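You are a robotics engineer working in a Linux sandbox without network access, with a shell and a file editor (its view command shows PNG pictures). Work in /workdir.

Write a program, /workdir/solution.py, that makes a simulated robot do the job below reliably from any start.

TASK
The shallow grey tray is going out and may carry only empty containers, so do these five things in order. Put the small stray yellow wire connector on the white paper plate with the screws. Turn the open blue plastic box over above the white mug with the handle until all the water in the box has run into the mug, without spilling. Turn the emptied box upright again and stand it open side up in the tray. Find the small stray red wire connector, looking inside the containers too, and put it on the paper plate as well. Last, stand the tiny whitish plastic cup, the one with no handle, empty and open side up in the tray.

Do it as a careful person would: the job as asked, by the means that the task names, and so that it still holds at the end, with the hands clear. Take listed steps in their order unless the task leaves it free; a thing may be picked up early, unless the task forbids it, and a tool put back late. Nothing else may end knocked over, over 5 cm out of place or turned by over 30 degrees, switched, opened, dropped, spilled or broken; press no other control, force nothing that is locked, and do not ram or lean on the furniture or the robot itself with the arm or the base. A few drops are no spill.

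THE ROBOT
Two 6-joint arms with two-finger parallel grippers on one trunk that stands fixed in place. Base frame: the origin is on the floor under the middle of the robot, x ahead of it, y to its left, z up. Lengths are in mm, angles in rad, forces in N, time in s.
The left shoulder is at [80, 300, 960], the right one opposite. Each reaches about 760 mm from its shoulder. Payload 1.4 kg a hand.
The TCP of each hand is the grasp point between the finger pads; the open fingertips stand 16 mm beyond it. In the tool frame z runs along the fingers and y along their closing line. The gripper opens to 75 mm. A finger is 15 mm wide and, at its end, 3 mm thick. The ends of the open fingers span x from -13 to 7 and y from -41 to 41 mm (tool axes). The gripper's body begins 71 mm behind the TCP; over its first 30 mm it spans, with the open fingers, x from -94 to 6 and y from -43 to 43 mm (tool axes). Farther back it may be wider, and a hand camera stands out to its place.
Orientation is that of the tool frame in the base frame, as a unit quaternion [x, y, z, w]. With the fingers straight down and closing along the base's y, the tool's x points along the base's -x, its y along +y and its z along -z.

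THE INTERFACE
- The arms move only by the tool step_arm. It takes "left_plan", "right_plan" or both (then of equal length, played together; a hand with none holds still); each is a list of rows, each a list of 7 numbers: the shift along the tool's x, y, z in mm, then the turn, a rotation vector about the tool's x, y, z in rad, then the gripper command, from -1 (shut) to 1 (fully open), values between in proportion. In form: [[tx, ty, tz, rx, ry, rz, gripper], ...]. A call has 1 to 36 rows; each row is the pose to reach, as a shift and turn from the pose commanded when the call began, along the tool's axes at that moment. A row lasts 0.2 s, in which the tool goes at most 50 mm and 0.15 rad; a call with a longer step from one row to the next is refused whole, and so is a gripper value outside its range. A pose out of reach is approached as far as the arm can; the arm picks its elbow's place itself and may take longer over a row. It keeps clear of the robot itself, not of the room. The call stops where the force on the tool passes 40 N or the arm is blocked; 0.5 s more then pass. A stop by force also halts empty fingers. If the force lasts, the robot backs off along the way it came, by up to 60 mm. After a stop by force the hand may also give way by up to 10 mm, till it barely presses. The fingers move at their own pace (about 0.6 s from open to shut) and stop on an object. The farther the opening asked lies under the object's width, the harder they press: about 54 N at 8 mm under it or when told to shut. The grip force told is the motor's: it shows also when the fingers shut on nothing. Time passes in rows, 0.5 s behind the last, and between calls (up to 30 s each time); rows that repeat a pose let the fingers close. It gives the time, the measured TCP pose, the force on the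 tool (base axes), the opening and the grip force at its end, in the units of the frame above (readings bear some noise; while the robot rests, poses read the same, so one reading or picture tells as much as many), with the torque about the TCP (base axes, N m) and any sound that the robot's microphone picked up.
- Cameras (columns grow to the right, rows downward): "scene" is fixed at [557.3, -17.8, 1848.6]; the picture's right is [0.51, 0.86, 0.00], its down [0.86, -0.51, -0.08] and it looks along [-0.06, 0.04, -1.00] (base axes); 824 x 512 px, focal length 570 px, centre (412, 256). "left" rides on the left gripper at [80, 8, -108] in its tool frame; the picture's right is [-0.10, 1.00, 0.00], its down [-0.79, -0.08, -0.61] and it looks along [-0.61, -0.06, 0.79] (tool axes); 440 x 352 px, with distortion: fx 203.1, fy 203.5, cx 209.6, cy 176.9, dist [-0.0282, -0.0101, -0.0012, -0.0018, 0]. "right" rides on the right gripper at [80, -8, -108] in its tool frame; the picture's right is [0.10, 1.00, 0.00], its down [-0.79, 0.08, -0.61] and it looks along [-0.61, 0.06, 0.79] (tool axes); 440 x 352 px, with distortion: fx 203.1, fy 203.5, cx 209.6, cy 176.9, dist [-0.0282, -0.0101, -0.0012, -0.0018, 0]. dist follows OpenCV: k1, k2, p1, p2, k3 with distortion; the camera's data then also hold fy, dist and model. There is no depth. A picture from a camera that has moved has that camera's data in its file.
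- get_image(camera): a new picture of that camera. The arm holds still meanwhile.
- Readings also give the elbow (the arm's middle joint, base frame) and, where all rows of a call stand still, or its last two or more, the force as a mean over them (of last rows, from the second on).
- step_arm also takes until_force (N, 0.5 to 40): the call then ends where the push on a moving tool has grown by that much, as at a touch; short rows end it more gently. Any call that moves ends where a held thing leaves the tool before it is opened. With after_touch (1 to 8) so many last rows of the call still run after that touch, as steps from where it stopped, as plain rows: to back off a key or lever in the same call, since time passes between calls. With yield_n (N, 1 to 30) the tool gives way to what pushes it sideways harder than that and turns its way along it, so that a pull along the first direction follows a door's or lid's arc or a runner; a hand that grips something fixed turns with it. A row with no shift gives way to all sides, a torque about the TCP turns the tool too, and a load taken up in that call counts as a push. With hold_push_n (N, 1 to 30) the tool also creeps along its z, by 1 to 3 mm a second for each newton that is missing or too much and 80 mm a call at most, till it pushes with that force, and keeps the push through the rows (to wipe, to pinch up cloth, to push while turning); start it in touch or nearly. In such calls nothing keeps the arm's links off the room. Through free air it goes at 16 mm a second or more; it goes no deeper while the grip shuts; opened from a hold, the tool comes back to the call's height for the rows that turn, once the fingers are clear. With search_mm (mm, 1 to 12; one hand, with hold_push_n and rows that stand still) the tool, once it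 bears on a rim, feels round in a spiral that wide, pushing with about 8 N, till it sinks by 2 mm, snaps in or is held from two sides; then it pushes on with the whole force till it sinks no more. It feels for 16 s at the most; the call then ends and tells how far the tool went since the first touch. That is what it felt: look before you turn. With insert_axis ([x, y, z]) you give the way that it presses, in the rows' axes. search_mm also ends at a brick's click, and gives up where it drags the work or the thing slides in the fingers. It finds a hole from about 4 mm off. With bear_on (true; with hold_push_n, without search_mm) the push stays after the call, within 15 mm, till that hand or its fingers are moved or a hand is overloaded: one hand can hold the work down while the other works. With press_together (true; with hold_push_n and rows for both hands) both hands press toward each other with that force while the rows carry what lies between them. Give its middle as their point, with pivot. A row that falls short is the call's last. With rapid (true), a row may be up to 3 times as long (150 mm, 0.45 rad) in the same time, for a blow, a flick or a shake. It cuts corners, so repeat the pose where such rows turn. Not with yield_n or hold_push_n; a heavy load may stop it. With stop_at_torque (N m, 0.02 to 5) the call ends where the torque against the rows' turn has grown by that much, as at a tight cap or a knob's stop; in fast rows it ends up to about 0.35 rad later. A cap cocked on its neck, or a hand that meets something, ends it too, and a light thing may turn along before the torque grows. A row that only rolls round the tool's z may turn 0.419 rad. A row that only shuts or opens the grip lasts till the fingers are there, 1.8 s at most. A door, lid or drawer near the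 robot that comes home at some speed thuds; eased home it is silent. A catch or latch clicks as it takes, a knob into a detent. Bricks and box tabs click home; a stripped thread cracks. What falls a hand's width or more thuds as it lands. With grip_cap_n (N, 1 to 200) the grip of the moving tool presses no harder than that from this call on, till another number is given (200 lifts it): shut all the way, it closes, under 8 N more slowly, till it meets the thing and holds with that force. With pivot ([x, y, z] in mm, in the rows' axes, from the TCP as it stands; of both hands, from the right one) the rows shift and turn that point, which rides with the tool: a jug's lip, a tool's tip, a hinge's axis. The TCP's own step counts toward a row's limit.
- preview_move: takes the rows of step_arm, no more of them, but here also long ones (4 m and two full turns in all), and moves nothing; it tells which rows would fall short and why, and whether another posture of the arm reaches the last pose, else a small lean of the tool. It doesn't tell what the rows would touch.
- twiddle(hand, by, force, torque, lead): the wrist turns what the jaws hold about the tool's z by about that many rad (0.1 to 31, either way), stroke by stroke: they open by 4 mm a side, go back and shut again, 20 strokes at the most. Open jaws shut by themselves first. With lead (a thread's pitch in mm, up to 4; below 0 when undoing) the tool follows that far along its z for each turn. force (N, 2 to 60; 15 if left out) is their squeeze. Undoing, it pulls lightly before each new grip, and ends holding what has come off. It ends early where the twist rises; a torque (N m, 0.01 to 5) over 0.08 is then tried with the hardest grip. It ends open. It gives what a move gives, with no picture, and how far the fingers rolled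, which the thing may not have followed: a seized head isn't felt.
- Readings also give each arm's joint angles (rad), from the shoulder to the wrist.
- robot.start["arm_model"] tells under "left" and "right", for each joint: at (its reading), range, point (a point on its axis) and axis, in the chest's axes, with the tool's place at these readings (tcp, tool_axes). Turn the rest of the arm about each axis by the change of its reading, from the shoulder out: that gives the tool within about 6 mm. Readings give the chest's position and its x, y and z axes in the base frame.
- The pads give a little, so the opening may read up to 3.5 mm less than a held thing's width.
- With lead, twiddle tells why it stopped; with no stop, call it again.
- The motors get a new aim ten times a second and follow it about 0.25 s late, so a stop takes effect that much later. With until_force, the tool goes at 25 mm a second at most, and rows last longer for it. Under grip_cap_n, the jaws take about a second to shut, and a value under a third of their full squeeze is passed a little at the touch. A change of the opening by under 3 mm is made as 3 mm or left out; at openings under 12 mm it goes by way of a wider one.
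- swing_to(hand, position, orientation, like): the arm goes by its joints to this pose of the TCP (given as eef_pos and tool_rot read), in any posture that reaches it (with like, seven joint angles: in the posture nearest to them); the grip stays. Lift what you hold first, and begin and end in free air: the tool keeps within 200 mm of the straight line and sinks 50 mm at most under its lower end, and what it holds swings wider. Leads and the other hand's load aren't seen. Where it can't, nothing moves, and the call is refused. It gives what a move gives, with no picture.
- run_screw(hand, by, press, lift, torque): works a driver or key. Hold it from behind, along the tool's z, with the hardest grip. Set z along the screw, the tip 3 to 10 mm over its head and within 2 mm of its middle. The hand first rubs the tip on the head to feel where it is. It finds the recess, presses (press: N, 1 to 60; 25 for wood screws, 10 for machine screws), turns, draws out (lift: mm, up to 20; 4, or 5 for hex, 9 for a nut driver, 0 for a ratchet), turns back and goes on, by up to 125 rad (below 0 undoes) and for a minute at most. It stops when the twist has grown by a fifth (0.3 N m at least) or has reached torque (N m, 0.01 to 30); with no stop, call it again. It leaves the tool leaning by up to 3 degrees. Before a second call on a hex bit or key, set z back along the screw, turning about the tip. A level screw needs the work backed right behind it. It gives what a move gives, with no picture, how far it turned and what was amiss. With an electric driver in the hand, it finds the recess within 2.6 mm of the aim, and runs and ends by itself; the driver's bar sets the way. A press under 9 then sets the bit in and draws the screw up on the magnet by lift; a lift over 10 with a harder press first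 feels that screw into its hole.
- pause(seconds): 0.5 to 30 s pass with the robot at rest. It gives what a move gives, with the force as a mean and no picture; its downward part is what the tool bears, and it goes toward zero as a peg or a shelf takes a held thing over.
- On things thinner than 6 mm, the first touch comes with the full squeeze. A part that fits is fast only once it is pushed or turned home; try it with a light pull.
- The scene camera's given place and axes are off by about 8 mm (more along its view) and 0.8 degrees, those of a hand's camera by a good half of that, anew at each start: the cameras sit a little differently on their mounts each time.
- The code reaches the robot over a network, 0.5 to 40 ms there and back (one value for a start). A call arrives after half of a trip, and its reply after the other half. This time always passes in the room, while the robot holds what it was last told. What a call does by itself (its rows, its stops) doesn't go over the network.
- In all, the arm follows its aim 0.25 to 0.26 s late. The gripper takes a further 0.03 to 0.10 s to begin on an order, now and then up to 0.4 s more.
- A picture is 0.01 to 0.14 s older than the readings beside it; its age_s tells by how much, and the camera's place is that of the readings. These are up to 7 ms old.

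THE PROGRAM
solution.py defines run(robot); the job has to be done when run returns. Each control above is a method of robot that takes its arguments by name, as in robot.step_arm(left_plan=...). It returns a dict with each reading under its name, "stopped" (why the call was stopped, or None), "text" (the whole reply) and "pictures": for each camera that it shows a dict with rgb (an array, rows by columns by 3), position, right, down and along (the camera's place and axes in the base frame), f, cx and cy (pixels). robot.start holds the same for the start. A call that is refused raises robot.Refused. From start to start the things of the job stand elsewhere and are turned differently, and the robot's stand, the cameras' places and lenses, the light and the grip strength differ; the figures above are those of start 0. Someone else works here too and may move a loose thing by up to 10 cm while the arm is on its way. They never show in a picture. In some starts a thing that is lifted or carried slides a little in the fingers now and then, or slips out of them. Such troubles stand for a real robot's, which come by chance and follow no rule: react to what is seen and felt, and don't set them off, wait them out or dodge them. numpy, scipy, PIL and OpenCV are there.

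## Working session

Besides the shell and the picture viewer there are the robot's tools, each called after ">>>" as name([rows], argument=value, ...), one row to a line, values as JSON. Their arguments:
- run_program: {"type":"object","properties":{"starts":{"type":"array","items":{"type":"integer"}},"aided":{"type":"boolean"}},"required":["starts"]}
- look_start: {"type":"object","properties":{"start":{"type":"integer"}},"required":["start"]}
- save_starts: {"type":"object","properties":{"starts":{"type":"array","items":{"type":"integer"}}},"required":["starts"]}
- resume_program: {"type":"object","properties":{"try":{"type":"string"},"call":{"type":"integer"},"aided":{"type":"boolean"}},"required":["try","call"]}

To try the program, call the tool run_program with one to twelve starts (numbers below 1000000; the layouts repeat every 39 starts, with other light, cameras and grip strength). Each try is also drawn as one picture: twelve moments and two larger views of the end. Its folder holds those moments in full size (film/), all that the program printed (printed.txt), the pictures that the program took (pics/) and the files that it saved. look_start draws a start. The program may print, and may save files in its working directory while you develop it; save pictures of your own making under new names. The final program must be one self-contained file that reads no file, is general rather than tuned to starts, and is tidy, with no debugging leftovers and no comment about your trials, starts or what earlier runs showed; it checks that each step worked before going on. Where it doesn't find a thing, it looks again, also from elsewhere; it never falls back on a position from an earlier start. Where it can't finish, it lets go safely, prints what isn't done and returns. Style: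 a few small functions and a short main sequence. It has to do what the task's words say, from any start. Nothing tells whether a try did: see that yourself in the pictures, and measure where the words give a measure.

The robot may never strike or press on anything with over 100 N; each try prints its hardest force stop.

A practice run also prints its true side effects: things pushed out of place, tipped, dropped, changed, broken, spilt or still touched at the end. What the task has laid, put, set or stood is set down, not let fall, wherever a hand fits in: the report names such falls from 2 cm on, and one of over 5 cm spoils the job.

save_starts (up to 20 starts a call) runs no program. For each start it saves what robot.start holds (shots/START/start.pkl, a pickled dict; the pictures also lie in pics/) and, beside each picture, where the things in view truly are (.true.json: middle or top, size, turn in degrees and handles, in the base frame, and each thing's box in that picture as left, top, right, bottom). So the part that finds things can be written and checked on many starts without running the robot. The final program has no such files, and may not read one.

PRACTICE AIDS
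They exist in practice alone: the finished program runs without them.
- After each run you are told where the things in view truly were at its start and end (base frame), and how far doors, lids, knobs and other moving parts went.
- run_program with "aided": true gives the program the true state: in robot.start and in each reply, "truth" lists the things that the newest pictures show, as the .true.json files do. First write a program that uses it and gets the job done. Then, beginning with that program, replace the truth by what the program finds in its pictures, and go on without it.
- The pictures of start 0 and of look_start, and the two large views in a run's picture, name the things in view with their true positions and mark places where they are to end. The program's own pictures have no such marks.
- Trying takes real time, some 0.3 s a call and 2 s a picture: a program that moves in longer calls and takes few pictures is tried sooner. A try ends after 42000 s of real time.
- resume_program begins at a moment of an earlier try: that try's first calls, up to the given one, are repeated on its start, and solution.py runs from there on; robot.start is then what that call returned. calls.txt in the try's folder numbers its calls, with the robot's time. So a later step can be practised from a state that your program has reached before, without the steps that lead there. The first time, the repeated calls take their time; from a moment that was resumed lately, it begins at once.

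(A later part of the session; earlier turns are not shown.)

```bash
cd /workdir; cat src/10_base.py src/20_vision.py src/25_track.py
```

```text
import copy
from collections import namedtuple

import cv2
import numpy as np
from scipy.optimize import least_squares
from scipy.spatial.transform import Rotation

BENCH = 747.0                       # height of the bench top
UP = np.array([0.0, 0.0, 1.0])
RNG = np.random.default_rng(0)


class Failed(Exception):
    """A step did not work."""


# ---------------------------------------------------------------- geometry

def frame(place=(0, 0, 0), turn=None):
    """4x4 poses from places and rotation matrices; either may be a stack."""
    place, turn = np.asarray(place, float), np.eye(3) if turn is None else turn
    pose = np.zeros(np.broadcast_shapes(place.shape[:-1], turn.shape[:-2]) + (4, 4))
    pose[..., :3, :3], pose[..., :3, 3], pose[..., 3, 3] = turn, place, 1
    return pose


def spin(vector):
    """Rotation matrices from rotation vectors."""
    vector = np.asarray(vector, float)
    return Rotation.from_rotvec(vector.reshape(-1, 3)).as_matrix().reshape(vector.shape + (3,))


def about(axis, angle):
    return spin(np.multiply.outer(angle, np.eye(3)['xyz'.index(axis)]))


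def rotvec(matrix):
    return Rotation.from_matrix(matrix.reshape(-1, 3, 3)).as_rotvec().reshape(matrix.shape[:-1])


def inv(pose):
    return np.linalg.inv(pose)


def norm(vector):
    return np.linalg.norm(vector, axis=-1)


def unit(vector):
    return vector / (norm(vector)[..., None] + 1e-9)


def apply(pose, points):
    """Points (n, 3) carried by one pose or by a stack of poses."""
    return points @ np.swapaxes(pose[..., :3, :3], -1, -2) + pose[..., None, :3, 3]


def nudged(pose, change):
    """The pose shifted by change[:3] and turned about its own origin by change[3:], in base axes."""
    change = np.asarray(change, float)
    return frame(pose[..., :3, 3] + change[..., :3], spin(change[..., 3:]) @ pose[..., :3, :3])


def gap(pose, goal):
    """The change that nudges pose onto goal."""
    turn = rotvec(goal[..., :3, :3] @ np.swapaxes(pose[..., :3, :3], -1, -2))
    return np.concatenate([goal[..., :3, 3] - pose[..., :3, 3], turn], -1)


def shifted(pose, shift):
    return frame(pose[..., :3, 3] + shift, pose[..., :3, :3])


def between(start, goal, share):
    """Poses on the straight way from start to goal."""
    return nudged(start, np.multiply.outer(share, gap(start, goal)))


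def heading(pose):
    return np.arctan2(pose[..., 1, 0], pose[..., 0, 0])


class Shape:
    """An upright solid: a rectangle (half sides a, b) rounded by a radius that goes from foot to top."""

    def __init__(self, a, b, foot, top, height, wall=0.0, floor=None):
        self.a, self.b, self.foot, self.top, self.height = a, b, foot, top, height
        self.wall, self.floor = wall, floor
        self.reach = np.hypot(a, b) + max(foot, top)

    def ring(self, z, inset=0.0, count=64):
        """Evenly spaced points of the outline at height z, and their outward normals."""
        angle = np.linspace(0, 2 * np.pi, 81) + 0.01
        normal = np.c_[np.cos(angle), np.sin(angle)]
        core = np.sign(normal) * [self.a, self.b]
        run = np.r_[0, np.cumsum(norm(np.diff(core + self.top * normal, axis=0)))]
        at = np.linspace(0, run[-1], count, endpoint=False)
        core, normal = (np.c_[np.interp(at, run, v[:, 0]), np.interp(at, run, v[:, 1])] for v in (core, normal))
        normal = unit(normal)
        return np.c_[core + (self.radius(z) - inset) * normal, np.full(count, z)], np.c_[normal, np.zeros(count)]

    def radius(self, z):
        return self.foot + (self.top - self.foot) * np.clip(z / self.height, 0, 1)

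    def beside(self, p):
        """Level distance of points from the outer wall, negative inside."""
        x, y = np.abs(p[..., 0]) - self.a, np.abs(p[..., 1]) - self.b
        core = np.hypot(np.maximum(x, 0), np.maximum(y, 0)) + np.minimum(np.maximum(x, y), 0)
        return core - self.radius(p[..., 2])

    def distance(self, p, hollow=True):
        """Distance of points from the solid, or from its wall and floor if it is a container."""
        side, over = self.beside(p), p[..., 2] - self.height
        if hollow and self.floor is not None:
            floor = np.maximum(side, p[..., 2] - self.floor)
            side = np.maximum(side, -side - self.wall)
            return np.minimum(floor, np.hypot(np.maximum(side, 0), np.maximum(over, 0)))
        return np.hypot(np.maximum(side, 0), np.maximum(over, 0)) + np.minimum(np.maximum(side, over), 0)

    def skin(self, count=24, levels=4):
        return np.concatenate([self.ring(z, count=count)[0] for z in np.linspace(0, self.height, levels)])

    def edges(self, eye):
        """Points and tangents of the edges that show from eye (all in the shape's own frame)."""
        density = 2 if norm(eye) < 190 else 1
        count = int(np.clip(1.5 * self.reach * density, 40, 160))
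        (top, normal), foot = self.ring(self.height, count=count), self.ring(0, count=count)[0]
        tangent, rise = np.cross(UP, normal), top - foot
        front = np.sum(np.cross(tangent, rise) * (eye - foot), 1) > 0
        rim = np.ones(count, bool) if eye[2] > self.height else front
        parts = [(top[rim], tangent[rim]), (foot[front][::3 - density], tangent[front][::3 - density])]
        if self.wall and eye[2] > self.height:
            parts.append((self.ring(self.height, self.wall, count)[0], tangent))
        along = np.linspace(0.1, 0.9, int(self.height * density / 5))[:, None]
        for i in np.flatnonzero(front != np.roll(front, 1)):
            i = i if front[i] else i - 1
            parts.append((foot[i] + along * rise[i], np.tile(unit(rise[i]), (len(along), 1))))
        return [np.concatenate(part) for part in zip(*parts)]


CONNECTOR = Shape(0, 0, 6.6, 3.7, 26)
SHAPES = {
    'tray': Shape(88, 58, 11.6, 11.6, 40, wall=2, floor=4),
    'plate': Shape(0, 0, 85, 117.7, 19, floor=4),
    'box': Shape(43.5, 24.5, 4, 4, 70, wall=2.5, floor=3),
    'mug': Shape(0, 0, 39, 39, 95, wall=4, floor=6),
    'handle': Shape(14, 0, 7, 7, 82),
    'cup': Shape(0, 0, 19, 28, 31, wall=0.8, floor=4),
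    'can': Shape(0, 0, 33, 33, 122),
    'yellow': CONNECTOR,
    'red': CONNECTOR,
}
CONNECTORS = ('yellow', 'red')
GOALS = {'yellow': 'plate', 'box': 'tray', 'red': 'plate', 'cup': 'tray'}       # what goes where, in the order of the job


def without(things, *names):
    return {name: pose for name, pose in things.items() if name not in names}


def within(base, name, pose, margin=0):
    """Whether a pose lies over the floor of the container that stands at base."""
    return SHAPES[name].beside((pose[:3, 3] - base[:3, 3]) @ base[:3, :3]) < -margin


# ---------------------------------------------------------------- pictures

def sample(image, uv):
    """Interpolated values of an image at any array of pixel places; zero outside."""
    flat = uv.reshape(-1, 2).astype(np.float32)
    grid = np.concatenate([flat, np.zeros((-len(flat) % 512, 2), np.float32)]).reshape(-1, 512, 2)
    values = cv2.remap(image, grid, None, cv2.INTER_LINEAR) if len(flat) else image[:0]
    return values.reshape((-1,) + image.shape[2:])[:len(flat)].reshape(uv.shape[:-1] + image.shape[2:])


def blur(image, sigma):
    return cv2.GaussianBlur(image.astype(np.float32), (0, 0), sigma)


def edge_field(rgb, sigma):
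    """Edge strength (0 to 1) times the cosine and sine of twice the edge's normal direction."""
    image = blur(np.sqrt(rgb.astype(np.float32) + 4), sigma)
    gx, gy = (cv2.Sobel(image, -1, *order) * (0.5 + sigma) / 8 for order in ((1, 0), (0, 1)))
    field = np.dstack([(gx * gx - gy * gy).sum(2), 2 * (gx * gy).sum(2)])
    strength = np.sqrt(norm(field))[..., None] + 1e-6
    return (field / strength / (strength + 1.2)).astype(np.float32)


def doubled(tangent):
    """The direction of a tangent in the picture, in the terms of edge_field."""
    x, y = unit(tangent).T
    return np.c_[y * y - x * x, -2 * x * y].astype(np.float32)


class View:
    """A picture with its camera. `free` marks the pixels that the robot's own hand does not cover."""

    def __init__(self, picture):
        axes = np.array([picture['right'], picture['down'], picture['along']]).T
        self.pose = frame(picture['position'], spin(rotvec(axes)))
        self.rgb = np.asarray(picture['rgb'])
        self.focal = np.array([picture['f'], picture.get('fy', picture['f'])])
        self.centre = np.array([picture['cx'], picture['cy']]) - 0.5
        self.dist = np.asarray(picture.get('dist', np.zeros(5)), float)
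        self.free = np.ones(self.rgb.shape[:2], np.float32)
        self.fields = {}

    @property
    def eye(self):
        return self.pose[:3, 3]

    def project(self, points):
        local = (points - self.eye) @ self.pose[:3, :3]
        x, y = (local[..., i] / np.maximum(local[..., 2], 1) for i in (0, 1))
        k1, k2, p1, p2, k3 = self.dist
        r = np.minimum(x * x + y * y, 3)
        uv = np.stack([x * k + 2 * p1 * x * y + p2 * (r + 2 * x * x), y * k + p1 * (r + 2 * y * y) + 2 * p2 * x * y], -1)
        return np.clip(uv * self.focal + self.centre, -2000, 2000)

    def rays(self, uv):
        flat = ((uv - self.centre) / self.focal).reshape(-1, 1, 2)
        flat = cv2.undistortPoints(flat, np.eye(3), self.dist).reshape(uv.shape)
        return np.concatenate([flat, np.ones(uv.shape[:-1] + (1,))], -1) @ self.pose[:3, :3].T

    def at_height(self, uv, z):
        rays = self.rays(np.asarray(uv, float))
        return self.eye + rays * ((z - self.eye[2]) / np.minimum(rays[..., 2:], -0.02))

    def shows(self, points):
        return sample(self.free, self.project(points)) > 0.99

    def edges(self, sigma):
        if sigma not in self.fields:
            self.fields[sigma] = edge_field(self.rgb, sigma)
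        return self.fields[sigma]

    def only(self, tint):
        """A copy in which all that lacks a tint is plain grey."""
        view = copy.copy(self)
        view.rgb, view.fields = 150 + (self.rgb - 150.0) * tint[..., None], {}
        return view

    def cover(self, points, margin=4, mask=None):
        """Takes the picture of a convex body out of the free pixels, or out of another mask."""
        points = points[(points - self.eye) @ self.pose[:3, 2] > 5]
        if len(points):
            hull, mask = cv2.convexHull(np.round(self.project(points)).astype(np.int32)), self.free if mask is None else mask
            cv2.fillConvexPoly(mask, hull, 0)
            cv2.polylines(mask, [hull], True, 0, 2 * margin + 1)

    def uncovered(self, things, margin=2):
        """The free pixels that show none of these things."""
        mask = self.free.copy()
        for name, pose in things.items():
            self.cover(apply(pose, SHAPES[name].skin(levels=2)), margin, mask)
        return mask


def hidden(points, eye, things):
    """Which points lie behind one of the things, seen from eye."""
    result = np.zeros(len(points), bool)
    for name, pose in things.items():
        shape = SHAPES[name]
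        local, target = apply(inv(pose), points), apply(inv(pose), eye[None])[0]
        way = unit(target - local)
        nearest = np.sum(([0, 0, shape.height / 2] - local) * way, 1)
        steps = np.maximum(nearest[:, None] + np.linspace(-1, 1, 15) * np.hypot(shape.reach, shape.height / 2), 0)
        inside = shape.distance(local[:, None] + steps[..., None] * way[:, None], hollow=False).min(1) < 0
        at_rim = local + way * (shape.height - local[:, 2:]) / np.maximum(way[:, 2:], 0.01)
        result |= np.where(shape.distance(local, hollow=False) > 1.5, inside, shape.beside(at_rim) > 2)
    return result


def outline(view, name, pose, others):
    """Points and tangents of the edges of a thing that this view should show."""
    points, tangents = SHAPES[name].edges(apply(inv(pose), view.eye[None])[0])
    points, tangents = apply(pose, points), tangents @ pose[:3, :3].T
    keep = view.shows(points) & ~hidden(points, view.eye, {n: p for n, p in others.items() if n != name})
    return points[keep], tangents[keep]


def flow(view, points, pivot):
    """Pixel motion of points (n, 2, 6) for a shift and a turn about pivot."""
    moves = [np.broadcast_to(e, points.shape) for e in np.eye(3)] + [np.cross(e, points - pivot) for e in np.eye(3)]
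    here = view.project(points)
    return np.stack([(view.project(points + 1e-3 * move) - here) * 1e3 for move in moves], -1)


class EdgeCue:
    """Scores small rigid motions of model edges by how well they then lie on the picture's edges."""

    def __init__(self, view, points, tangents, pivot):
        self.view, self.uv, self.flow = view, view.project(points), flow(view, points, pivot)
        step = view.project(points + tangents) - self.uv
        self.direction, self.weight = doubled(step), np.clip(norm(step), 0.15, 1).astype(np.float32)

    def matches(self, changes, scale):
        uv = self.uv + (changes @ self.flow.reshape(-1, 6).T).reshape(len(changes), -1, 2)
        field = sample(self.view.edges(max(scale, 0.8)), uv)
        return np.maximum(field[..., 0] * self.direction[:, 0] + field[..., 1] * self.direction[:, 1], 0)

    def score(self, changes, scale):
        return self.matches(changes, scale) @ self.weight

    def quality(self, change):
        """The match (0 to 1) of the edges of that direction which match worst."""
        matches, angle = self.matches(change[None], 1.0)[0], np.arange(8) * np.pi / 4
        weights = self.weight * np.maximum(np.c_[np.cos(angle), np.sin(angle)] @ self.direction.T, 0)
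        return np.min((weights @ matches + 4 * np.average(matches, weights=self.weight)) / (weights.sum(1) + 4))


def align(cues, spread, scales):
    """The rigid motion (shift, turn) that suits the cues best, by annealing from coarse to fine pixel scales.

    spread is the standard deviation that each of the six parts is expected to have.
    """
    spread = np.asarray(spread, float)
    motion = np.concatenate([cue.flow for cue in cues]).reshape(-1, 6) * spread
    stiffness = motion.T @ motion / max(len(motion), 1)
    best = np.zeros((1, 6))
    trials = RNG.normal(size=(int(150 * scales[0] ** 2), 6))
    for scale in np.repeat(scales, 3):
        trials = np.concatenate([best, trials])
        scores = sum(cue.score(trials * spread, scale) for cue in cues) - 0.25 * np.sum(trials ** 2, 1)
        best = trials[np.argsort(-scores)[:int(4 + 10 * scale)]]
        steps = np.linalg.cholesky(np.linalg.inv(4 * np.eye(6) + 9 * stiffness / scale ** 2))
        trials = best[RNG.integers(len(best), size=200)] + RNG.normal(size=(200, 6)) @ steps.T
    return best[:3].mean(0) * spread


def refine(view, name, pose, others, spread, scales=(2.5, 1.5, 0.8, 0.4)):
    """Moves a thing onto its edges in the picture. Gives the new pose and the match (None if too little can show)."""
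    match, spread = 0.0, np.array(spread) * [1, 1, 1, 1, 1, SHAPES[name].a > 0 or spread[3] > 0]
    for part in (scales[:-1], scales[-2:]):
        points, tangents = outline(view, name, pose, others)
        if len(points) < 20:
            return pose, None
        cue = EdgeCue(view, points, tangents, pose[:3, 3])
        change = align([cue], spread, part)
        pose, match = nudged(pose, change), cue.quality(change)
    return pose, match


def grain(rgb):
    """The fine pattern of a picture, free of its brightness and colour cast."""
    image = np.log(rgb.astype(np.float32) + 20)
    return blur(image, 1.2) - blur(image, 4)


class GroundCue:
    """Scores small rigid motions of the bench by how well its pattern, known from above, lies in a hand picture."""
    HALF = 8

    def __init__(self, view, ground, things, pivot, reach):
        half, self.reach = self.HALF, reach
        height, width = view.free.shape
        points = view.at_height(np.dstack(np.meshgrid(np.arange(0, width, 4), np.arange(0, height, 4))) + 1.5, BENCH)
        points = cv2.resize(points, (width, height))
        uv = ground.project(points).astype(np.float32)
        usable = view.uncovered(things, 0) * cv2.remap(ground.free, uv, None, cv2.INTER_NEAREST)
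        usable *= norm(points - view.eye) < min(3.2 * (view.eye[2] - BENCH), 650)
        usable = cv2.erode(usable, np.ones((2 * half + 3,) * 2), borderValue=0)
        expected, seen = grain(cv2.remap(ground.rgb, uv, None, cv2.INTER_LINEAR)), grain(view.rgb)
        texture = np.sqrt(cv2.blur((expected ** 2).mean(2), (2 * half + 1,) * 2)) * usable
        cells = [(v, u) for v in range(0, height, 11) for u in range(0, width, 11) if texture[v, u] > 0.004]
        cells = np.array(cells, int).reshape(-1, 2)[RNG.permutation(len(cells))[:140]]
        seen = cv2.copyMakeBorder(seen, *[half + reach] * 4, cv2.BORDER_CONSTANT)
        size = 2 * (half + reach) + 1
        self.maps = np.zeros((max(len(cells), 1), 2 * reach + 1, 2 * reach + 1), np.float32)
        for i, (v, u) in enumerate(cells):
            patch = expected[v - half:v + half + 1, u - half:u + half + 1]
            self.maps[i] = cv2.matchTemplate(seen[v:v + size, u:u + size], patch, cv2.TM_CCOEFF_NORMED)
        self.maps = np.maximum(self.maps.reshape(-1, 2 * reach + 1), 0) ** 3
        self.flow = flow(view, points[cells[:, 0], cells[:, 1]], pivot)
        self.origin = np.c_[np.zeros(len(cells)), np.arange(len(cells)) * (2 * reach + 1)] + reach
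        self.blurred = {}

    def score(self, changes, scale):
        if scale not in self.blurred:
            self.blurred[scale] = blur(self.maps, 0.7 * scale) * max(scale, 1) ** 0.5 if scale > 1 else self.maps
        moves = (changes @ self.flow.reshape(-1, 6).T).reshape(len(changes), -1, 2)
        return 2.5 * sample(self.blurred[scale], self.origin + np.clip(moves, -self.reach, self.reach)).sum(1)


def track(view, ground, things, pivot, spread):
    """Corrects the pose of a hand picture's camera from the bench and the things on it. Gives the evidence."""
    wide = max(spread[:3]) > 8 or max(spread[3:]) > 0.03
    for reach, scales in ((36, (5, 3, 2, 1.2)) if wide else (16, (3, 2, 1.2)), (6, (1.2, 0.6, 0.3))):
        edges = [outline(view, name, pose, things) for name, pose in things.items() if SHAPES[name].floor]
        cues = [EdgeCue(view, *[np.concatenate(part) for part in zip(*edges)], pivot),
                GroundCue(view, ground, things, pivot, reach)]
        change = align(cues, spread, scales)
        view.pose = inv(nudged(frame(pivot), change) @ frame(-pivot)) @ view.pose
    peak = sum(cue.score(change[None], 0.8)[0] for cue in cues)
    around = change + RNG.normal(size=(60, 6)) * [4, 4, 4, 0.02, 0.02, 0.02]
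    return peak - np.median(sum(cue.score(around, 0.8) for cue in cues))
```

```bash
cd /workdir; cat src/27_find.py src/30_hand.py src/35_kin.py src/38_drift.py
```

```text
# ---------------------------------------------------------------- finding things

CELL = 2.0
GRID = np.dstack(np.meshgrid(np.arange(200, 790, CELL), np.arange(-440, 500, CELL)))
LID = Shape(0, 0, 28.5, 28.5, 122, wall=6)
LOOKS = {       # the outline from above, its colour, the band inside the rim that has it, the weight of edges around it
    'plate': (SHAPES['plate'], 'pale', (4, 50), 0), 'tray': (SHAPES['tray'], 'grey', (4, 30), 0),
    'box': (SHAPES['box'], 'blue', (1, 5), 0), 'mug': (SHAPES['mug'], 'neutral', (1, 30), 0),
    'can': (LID, 'bench', (-8, -1), 0), 'cup': (SHAPES['cup'], 'pale', (2, 10), -1.0)}


def ramp(value, low, high):
    return np.clip((value - low) / (high - low), 0, 1)


def tints(rgb, white):
    """How much (0 to 1) each pixel has each of the colours that matter."""
    r, g, b = np.moveaxis(np.log((rgb + 10.0) / (white + 10.0)).astype(np.float32), -1, 0)
    neutral = ramp(r - b, 0.2, 0.08) * ramp(b - r, 0.5, 0.3)
    wood = ramp(r - b, 0.08, 0.18) * ramp(r, -0.45, -0.25) * ramp(r - g, 0.55, 0.35)
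    return {'neutral': neutral, 'pale': neutral * ramp(g, -0.6, -0.3), 'grey': neutral * ramp(g, -0.2, -0.4),
            'blue': ramp(b - r, 0.35, 0.7), 'fiery': ramp(r - g, 0.4, 0.8), 'red': ramp(r - g, 0.4, 0.8) * ramp(g - b, 0.35, 0.2),
            'yellow': ramp(g - b, 0.25, 0.7) * ramp(r - g, 0.6, 0.4) * ramp(r - g, -0.1, 0),
            'bench': np.maximum(wood, ramp(g, -0.3, -0.1))}


def grid_at(height):
    return np.dstack([GRID, np.full(GRID.shape[:2], BENCH + height)])


def mean_over(image, kernel, weight=1.0):
    return cv2.filter2D(image, -1, kernel * weight / kernel.sum())


def likelihood(name, things):
    """Weights for the grid's cells: where a thing stood, it most likely still stands."""
    return 1 + (norm(GRID - things[name][:2, 3]) < 8) if name in things else 1


def search(view, name, colours, things):
    """The likeliest pose of a container in a picture, where no other thing stands, and its score."""
    shape, colour, (near, deep), busy = LOOKS[name]
    uv = view.project(grid_at(shape.height))
    field, tint = edge_field(sample(view.rgb, uv), 0.9), sample(colours[colour], uv)
    others = [n for n in things if n != name and n in LOOKS and name != GOALS.get(n) and n != GOALS.get(name)]
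    room = sample(view.uncovered({n: things[n] for n in others}), uv) * likelihood(name, things)
    half = int(shape.reach / CELL) + 6
    x, y = np.meshgrid(*[np.arange(-half, half + 1) * CELL] * 2)
    found = []
    for angle in np.radians(np.arange(0, 180, 6) if shape.a else [0]):
        side = shape.beside(np.dstack([x, y, np.full_like(x, shape.height)]) @ about('z', angle))
        down, right = np.gradient(side / CELL)
        rim = np.exp(-((side + shape.wall / 2) / (1.2 + shape.wall / 2)) ** 2)
        arcs = [rim] if shape.a else [rim * (np.cos(np.arctan2(y, x) - k * np.pi / 4) > 0.9) for k in range(8)]
        score = np.array([mean_over(field[..., 0], arc, right ** 2 - down ** 2) + mean_over(field[..., 1], arc, 2 * right * down)
                          for arc in arcs])
        score = score.mean(0) - 0.7 * score.std(0)
        if busy:
            score += mean_over(norm(field), (side > 4) & (side < 9), busy)
            score += mean_over(sample(colours['red'], uv), side < -14, 0.3)
        score *= mean_over(tint, (-side > near) & (-side < deep)) * room
        at = np.unravel_index(score.argmax(), score.shape)
        found.append((score[at], frame([*GRID[at], BENCH], about('z', angle))))
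    return max(found, key=lambda entry: entry[0])


def find_handle(view, mug, colours):
    """The pose of the mug's handle: the colourless bar that stands out from it."""
    poses = frame(mug[:3, 3], about('z', np.radians(np.arange(0, 360, 3)))) @ frame([56, 0, 0])
    ridge = np.array([[-11, 0, 79], [-5, 0, 80], [1, 0, 79], [7, 0, 76], [12, 0, 71]])

    def along(image, y):
        return sample(image, view.project(apply(poses, ridge + [0, y, 0])))

    direction = doubled(view.project(poses[:, :3, 3]) - view.project(mug[:3, 3]))[:, None]
    left, right = (np.maximum(np.sum(along(view.edges(0.8), y) * direction, -1), 0.05).mean(1) for y in (-7, 7))
    body, beside = along(colours['neutral'], 0).mean(1), (along(colours['neutral'], -14) + along(colours['neutral'], 14)).mean(1)
    return poses[np.argmax(left * right * (body + 0.2) * (2.5 - beside))]


def find_screws(view, plate):
    """Points of the plate's floor, in its own frame, that are darker than their surroundings."""
    floor = np.c_[np.mgrid[-74:75:3, -74:75:3].reshape(2, -1).T, np.full(2500, 8)]
    floor, green = floor[norm(floor[:, :2]) < 74], view.rgb[..., 1].astype(np.float32) + 1
    shade = green / cv2.morphologyEx(green, cv2.MORPH_CLOSE, np.ones((9, 9)))
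    return floor[sample(shade, view.project(apply(plate, floor))) < 0.7]


def find_spot(view, name, colours, things):
    """Where a connector's colour is strongest as a small spot of its own, after that strength."""
    uv = view.project(grid_at(15))
    usable = view.uncovered({n: p for n, p in things.items() if n == 'can'})
    tint, around = (sample(colours[colour] * usable, uv) for colour in (name, 'fiery' if name == 'red' else name))
    score = blur(tint, 4 / CELL) - 1.5 * np.maximum(blur(around, 14 / CELL) - 0.15, 0)
    at = np.unravel_index(np.argmax(score * likelihood(name, things)), score.shape)
    return score[at], frame([*GRID[at], BENCH])


def holders(pose, things):
    """The names of the containers in or on which a pose lies."""
    return [name for name, base in things.items() if SHAPES[name].floor and within(base, name, pose, -8)]


def grounded(pose, things):
    """The pose at the height of what lies under it."""
    return shifted(pose, (BENCH + sum(SHAPES[name].floor for name in holders(pose, things)) - pose[2, 3]) * UP)


def fit_connector(view, tint, pose, things):
    """Fits a connector's silhouette, standing or lying, to its colour near a pose in a hand picture.

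    Gives the new pose, the match (None if too little of it can show), and whether it lies.
    """
    free = view.uncovered({n: p for n, p in things.items() if n == 'can'})
    for name in set(holders(pose, things)) - {'plate'}:
        walls = np.ones_like(free)
        view.cover(apply(things[name], SHAPES[name].ring(SHAPES[name].height, 1.5)[0]), 0, walls)
        free *= 1 - walls
    shifts = np.c_[np.mgrid[-14:14.1:0.7, -14:14.1:0.7].reshape(2, -1).T, np.zeros(41 * 41)]
    middle, uv = view.project(pose[:3, 3] + 8 * UP), view.project(pose[:3, 3] + 8 * UP + shifts)
    turns = about('z', np.radians(np.arange(0, 360, 10)))
    rests, fits = [np.eye(4), *(frame(turn=turns) @ frame([-12, 0, 6], about('y', np.pi / 2)))], []
    for rest in rests:
        body = view.project(apply(rest, CONNECTOR.skin(levels=2)) + pose[:3, 3]) - middle + 45
        stamp = cv2.fillConvexPoly(np.zeros((91, 91), np.float32), cv2.convexHull(np.round(body).astype(np.int32)), 1)
        coloured, shown = (sample(cv2.filter2D(image, -1, stamp), uv) for image in (tint * free, free))
        score = (2 * coloured - shown) * (0.85 if fits else 1) * (1 - (norm(shifts) / 45) ** 2)
        at = score.argmax()
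        fits.append((score[at], len(fits), shifts[at], coloured[at] / (shown[at] + 1), shown[len(shown) // 2] / stamp.sum()))
    _, index, shift, match, _ = max(fits, key=lambda entry: entry[0])
    turn, shown, away = turns[index - 1] if index else pose[:3, :3], fits[0][-1], unit((pose[:3, 3] - view.eye) * [1, 1, 0])
    if not index and abs(shift @ away) < 10:                        # with its foot hidden, its distance shows poorly
        shift = shift - away * (shift @ away) * ramp(shown, 1, 0.85)
    return frame(pose[:3, 3] + shift, turn), match if shown > 0.35 else None, index > 0


SLIDE = np.array([1, 1, 0, 0, 0, 0.02])     # the spread of a thing that stands on the bench, per mm of doubt
WIDE = (5, 3, 1.5, 0.8, 0.4)                # pixel scales for a thing that may be well off


class Bench:
    """What is known of the bench: where the things stand, and how its top looks from above.

    `unseen` names the things that the last survey missed, `lying` the connectors that lie on their sides, `restless`
    the things that `watch` has told of. `pours` and `turns` count what has been done with the box.
    """

    def __init__(self, robot):
        self.robot, self.things, self.pours, self.turns = robot, {}, 0, 0
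        self.unseen, self.lying, self.restless = set(), set(), set()
        view = View(robot.get_image(camera='scene')['pictures']['scene'])
        plate = search(view, 'plate', tints(view.rgb, np.percentile(view.rgb, 95, (0, 1))), {})[1]
        self.white = np.median(sample(view.rgb, view.project(apply(plate, SHAPES['plate'].ring(19, 10)[0]))), 0)
        rise = refine(view, 'plate', plate, {}, [3, 3, 20, 0, 0, 0])[0][2, 3] - BENCH
        view.pose = shifted(view.pose, -rise * UP)                  # the plate's known size gives the camera's height
        for name in ('plate', 'tray', 'box', 'mug', 'cup', 'can'):
            self.find(view, name)
        colours = tints(view.rgb, self.white)
        top = cv2.morphologyEx((colours['bench'] > 0.5).astype(np.uint8), cv2.MORPH_OPEN, np.ones((7, 7)))
        glove = cv2.morphologyEx((colours['fiery'] > 0.3).astype(np.uint8), cv2.MORPH_OPEN, np.ones((3, 3)))
        self.ground, self.top = view, np.maximum(top, 1 - view.uncovered(self.things, 8))
        view.free = (cv2.dilate(top, np.ones((15, 15))) > cv2.dilate(glove, np.ones((5, 5)))) * view.uncovered(self.things)

    def from_above(self, arms):
        view = View(self.robot.get_image(camera='scene')['pictures']['scene'])
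        view.pose = self.ground.pose
        for arm in arms:
            arm.mask(view)
        return view

    def survey(self, arms):
        """Finds anew, from above, all the things that the arms do not hold."""
        self.view, held = self.from_above(arms), [arm.load for arm in arms]
        self.unseen = {name for name in (*LOOKS, *CONNECTORS) if name not in held and not self.find(self.view, name)}

    def sameness(self, view, name):
        """How much (0 to 1) of a container's pattern at the last survey is still there; None if too little shows."""
        region = self.view.free - self.view.uncovered({name: self.things[name]})
        then, now = (grain(picture.rgb)[region > 0] for picture in (self.view, view))
        shown = view.free[region > 0][:, None] * then
        return np.sum(shown * now) / np.sum(shown * then) if np.sum(shown * then) > 0.25 * np.sum(then * then) else None

    def watch(self, arm):
        """Fails if a container that shows from above, beside this arm, has left its place since the last survey."""
        view = self.from_above([arm])
        for name in set(LOOKS) & set(self.things) - self.unseen - self.restless:
            sameness = self.sameness(view, name)
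            if sameness is not None and sameness < 0.45:
                self.restless.add(name)
                raise Failed(f'the {name} seems to have moved')

    def find(self, view, name):
        """Searches the whole bench for a thing in one picture. Gives whether it is there."""
        colours, others = tints(view.rgb, self.white), without(self.things, name, *CONNECTORS)
        score, pose = (find_spot if name in CONNECTORS else search)(view, name, colours, self.things)
        pose = grounded(pose, others) if name in GOALS else pose
        if name in CONNECTORS:
            if score < 0.3:
                return False
            if name in self.lying and name in self.things and norm(gap(pose, self.things[name])[:2]) < 7:
                return True
            self.lying.discard(name)
        elif name == 'can':
            if score < 0.09:
                return False
        else:
            pose, match = refine(view, name, pose, others, 3 * SLIDE)
            if score < 0.02 or not match or match < 0.25:
                return False
        self.things[name] = pose
        if name == 'mug':
            self.things['handle'] = find_handle(view, pose, colours)
        if name == 'plate':
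            self.screws = find_screws(view, pose)
        return True

    def check(self, view, name):
        """Corrects a thing's pose from a hand picture; fails if the thing is not as it was thought to be."""
        old, lay = self.things[name], name in self.lying
        if name in CONNECTORS:
            pose, match, lies = fit_connector(view, ramp(tints(view.rgb, self.white)[name], 0.1, 0.5), old, self.things)
        else:
            (pose, match), lies = refine(view, name, old, self.things, 6 * SLIDE, WIDE), False
        if match is None:
            return
        if match < (0.45 if name in CONNECTORS else 0.22):
            raise Failed(f'the {name} is not where it was')
        self.things[name] = pose
        self.lying = self.lying - {name} | ({name} if lies else set())
        if lies != lay or norm(gap(old, pose)[:2]) > (12 if name in GOALS else 20) or abs(np.sin(gap(old, pose)[5])) > 0.4:
            raise Failed(f'the {name} has moved')

    def box_blueness(self):
        """How blue the middle of the box's floor looks from above; water makes it grey."""
        middle = apply(self.things['box'], np.c_[np.mgrid[-20:21:4, -6:7:3].reshape(2, -1).T, np.full(55, 45)])
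        return np.median(sample(tints(self.view.rgb, self.white)['blue'], self.view.project(middle)))


# ---------------------------------------------------------------- the hand's shape (tool frame)

OPEN = 75.0
FINGER = np.array([                 # z, x from, x to, thickness
    [15.4, -6.3, 5.6, 2.9], [5, -14.5, 6.3, 4.1], [-10, -25, 7.2, 5.6], [-25, -34, 8.1, 10], [-40, -41.6, 9.1, 15.4],
    [-58, -58, 10, 25], [-62, -90, 10, 26], [-72, -94, 10, 26], [-92, -94, 10, 15]])


def block(low, high):
    return np.array([[x, y, z] for x in (low[0], high[0]) for y in (low[1], high[1]) for z in (low[2], high[2])], float)


def finger_edges(width):
    """Points and tangents of the fingers' edges that the hand's own camera sees."""
    z, far, near, thick = FINGER[:5].T
    lines = [np.c_[far, 0 * z, z], np.c_[near, 0 * z, z], np.c_[near, thick, z]]
    lines.append(np.array([line[0] for line in lines]))
    lines = [(line + [0, width / 2, 0]) * [1, side, 1] for line in lines for side in (-1, 1)]
    points = np.concatenate([np.linspace(a, b, 8)[1:-1] for line in lines for a, b in zip(line, line[1:])])
    return points, np.repeat(unit(np.concatenate([np.diff(line, axis=0) for line in lines])), 6, axis=0)


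def cover_hand(view, tool, width):
    """Marks the pixels of a hand picture that show the hand itself."""
    for side in (-1, 1):
        for part in (FINGER[:4], FINGER[3:]):
            corners = [[x, side * (width / 2 + t), z] for z, *xs, thick in part for x in xs for t in (0, thick)]
            view.cover(apply(tool, np.array(corners)), margin=2)
    view.cover(apply(tool, block((-96, -width / 2 - 28, -92), (10, width / 2 + 28, -67))))
    view.cover(apply(tool, block((-96, -52, -150), (10, 52, -90))))


def hand_points(width):
    """Points all over the fingers, the gripper's body, the camera and the wrist."""
    z = np.array([15.4, 10, 4, -2, -8, -14, -21, -30, -40, -49, -58, -62, -72, -92])
    x0, x1, thick = (np.interp(-z, -FINGER[:, 0], FINGER[:, i]) for i in (1, 2, 3))
    points = [[x, side * (width / 2 + t), z[i]] for i in range(len(z)) for side in (-1, 1)
              for x in np.linspace(x0[i], x1[i], 2 + i // 4) for t in (0, thick[i])]
    points += [[x, y, -70] for x in (-94, -60, -27, 8) for y in (-30, -10, 10, 30)]
    points += [[x, y, -110] for x in (-94, -44, 6) for y in (-50, 50)]
    points += [[-44 + 36 * np.cos(a), 36 * np.sin(a), z] for a in np.arange(6) * np.pi / 3 for z in (-145, -190)]
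    points += [[x, 0, -132] for x in (20, 45)] + list(block((70, -20, -140), (106, 20, -104)))
    return np.array(points, float)


def find_mount(views, width):
    """Where a camera truly sits on its hand, from pictures of the fingers that are posed in the tool frame."""
    mount = views[0].pose
    for scales in ((3, 2, 1.2), (1.2, 0.6, 0.3)):
        for view in views:
            view.pose = mount
        cues = [EdgeCue(view, *finger_edges(width), np.zeros(3)) for view in views]
        mount = inv(nudged(np.eye(4), align(cues, [4, 4, 4, 0.008, 0.008, 0.008], scales))) @ mount
    return mount


# ---------------------------------------------------------------- the arm's joints

JOINTS = [0, 1, 3, 4, 5, 6]         # the readings hold a dummy at index 2
LEAST_BEND = 0.62                   # the hand's true place is unsteady when the elbow is any straighter
RESERVE = np.array([0.04, 0.04, 0.04, 0.03, 0.15, 0.04])    # of each joint's range, kept free at both ends


class Linkage:
    """Forward and inverse kinematics of one arm, from the model that the robot gives."""

    def __init__(self, start, side):
        model = start['arm_model'][side]
        chest = frame(start['chest position'], np.array(start['chest axes']).T)
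        self.zero, (low, high) = np.array(model['at'])[JOINTS], np.array(model['range'])[JOINTS].T
        self.low, self.high = low + RESERVE, high - RESERVE
        self.low[2] = LEAST_BEND
        self.points = apply(chest, np.array(model['point'])[JOINTS])
        self.axes = unit(np.array(model['axis'])[JOINTS] @ chest[:3, :3].T)
        self.tool = chest @ frame(model['tcp'], spin(rotvec(np.array(model['tool_axes']).T)))
        self.sign = np.sign(self.axes[0, 2])
        square = np.array([0, 0, np.pi / 2, 0, np.pi / 2, 0])       # upper arm upright, all the rest level
        tool, (base, shoulder, elbow, wrist, swivel, _) = self.forward(square, joints=True)
        self.base, self.offset = np.r_[base[:2], shoulder[2]], shoulder[0] - base[0]
        self.upper, self.fore, self.neck = elbow[2] - shoulder[2], norm((wrist - elbow)[[0, 2]]), swivel[0] - wrist[0]
        self.crook = np.arcsin((wrist[2] - elbow[2]) / self.fore)    # the elbow's angle when the arm is straight
        self.swivel = apply(inv(tool), np.array([[swivel[0], wrist[1], wrist[2]]]))[0]

    def forward(self, q, joints=False):
        moved, places = np.eye(4), []
        for i, (point, axis) in enumerate(zip(self.points, self.axes)):
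            places.append(apply(moved, point[None])[..., 0, :])
            turn = spin(np.multiply.outer(q[..., i] - self.zero[i], axis))
            moved = moved @ frame(point - turn @ point, turn)
        return (moved @ self.tool, places) if joints else moved @ self.tool

    def inverse(self, tool):
        """Joint angles for tool poses, elbow up. Out of reach, the elbow's angle is beyond its limit."""
        x, z = tool[..., :3, 0], tool[..., :3, 2]
        wrist = tool[..., :3, 3] + tool[..., :3, :3] @ self.swivel - self.base
        turn = np.arctan2(wrist[..., 1], wrist[..., 0])
        c, s = np.cos(turn), np.sin(turn)
        pitch = (np.arctan2(-z[..., 2], z[..., 0] * c + z[..., 1] * s) + 1.9) % (2 * np.pi) - 1.9
        yaw = np.arcsin(np.clip(z[..., 0] * s - z[..., 1] * c, -1, 1))
        out = np.hypot(wrist[..., 0], wrist[..., 1]) - self.offset - self.neck * np.cos(pitch)
        high = wrist[..., 2] + self.neck * np.sin(pitch)
        cos_bend = (out ** 2 + high ** 2 - self.upper ** 2 - self.fore ** 2) / (2 * self.upper * self.fore)
        bend = np.arccos(np.clip(cos_bend, -1, 1))
        lift = np.arctan2(out, high) - np.arctan2(self.fore * np.sin(bend), self.upper + self.fore * np.cos(bend))
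        elbow = bend + self.crook - np.maximum(cos_bend - 1, 0)
        under = np.stack([-np.sin(pitch) * c, -np.sin(pitch) * s, -np.cos(pitch)], -1)
        roll = np.arctan2(np.sum(np.cross(under, x) * z, -1), np.sum(under * x, -1))
        return np.stack([self.sign * turn, lift, elbow, pitch - lift - bend - self.crook + np.pi / 2,
                         np.pi / 2 + self.sign * yaw, self.sign * roll], -1)

    def slack(self, q):
        """How far (rad) the nearest joint is from its limit. For the elbow, 0.1 stands for 20 mm of spare reach."""
        under, bend = q - self.low, q[..., 2] - self.crook
        under[..., 2] = (bend * np.abs(bend) - (LEAST_BEND - self.crook) ** 2) / 3
        return np.minimum(under, self.high - q).min(-1)

    def bounded(self, q):
        """The joint angles within their limits. An elbow that is too straight bends so that the hand draws back in line."""
        more = np.clip(LEAST_BEND - q[..., 2:3], 0, LEAST_BEND - self.crook)
        return np.clip(q - more * [0, 0.5, 0, 0.5, 0, 0], self.low, self.high)


class Drift:
    """Learns from the hand's pictures where the hand truly is at given joint readings.

    The model has an offset and a gain for each joint, a fixed change of pose, and a rest that is smooth in the joints.
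    """
    MIDDLE = np.array([0, 0.4, 1.5, 0.8, 1.57, 0])
    PRIOR = np.r_[[0.03] * 6, [0.015] * 6, 9, 9, 4, [0.02] * 3]
    REST = np.array([1.5, 1.5, 1.5, 0.005, 0.005, 0.005])

    def __init__(self, link):
        self.link, self.terms = link, np.zeros(18)
        self.q, self.seen, self.weights = np.zeros((0, 6)), np.zeros((0, 4, 4)), np.zeros((0, 6))

    def likeness(self, q):
        return np.exp(-0.5 * np.sum((q[..., None, :] - self.q) ** 2, -1) / 0.35 ** 2)

    def trend(self, q, terms):
        return nudged(self.link.forward(q + terms[:6] + terms[6:12] * (q - self.MIDDLE)), terms[12:])

    def pose(self, q):
        return nudged(self.trend(q, self.terms), self.likeness(q) @ self.weights)

    def joints(self, pose, exact=True):
        """The joint readings at which the hand truly has these poses."""
        def undo(rest):
            q = self.link.inverse(nudged(pose, -self.terms[12:] - rest))
            return (q - self.terms[:6] + self.terms[6:12] * self.MIDDLE) / (1 + self.terms[6:12])
        q = undo(0)
        return undo(self.likeness(q) @ self.weights) if exact else q

    def learn(self, q, pose):
        self.q, self.seen = np.r_[self.q, [q]], np.r_[self.seen, [pose]]
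        covariance = self.likeness(self.q) + 0.2 * np.eye(len(self.q))
        whiten = inv(np.linalg.cholesky(covariance))

        def misfit(scaled):
            return np.r_[(whiten @ gap(self.trend(self.q, scaled * self.PRIOR), self.seen) / self.REST).ravel(), scaled]

        self.terms = least_squares(misfit, self.terms / self.PRIOR, max_nfev=6).x * self.PRIOR
        self.weights = np.linalg.solve(covariance, gap(self.trend(self.q, self.terms), self.seen))
```

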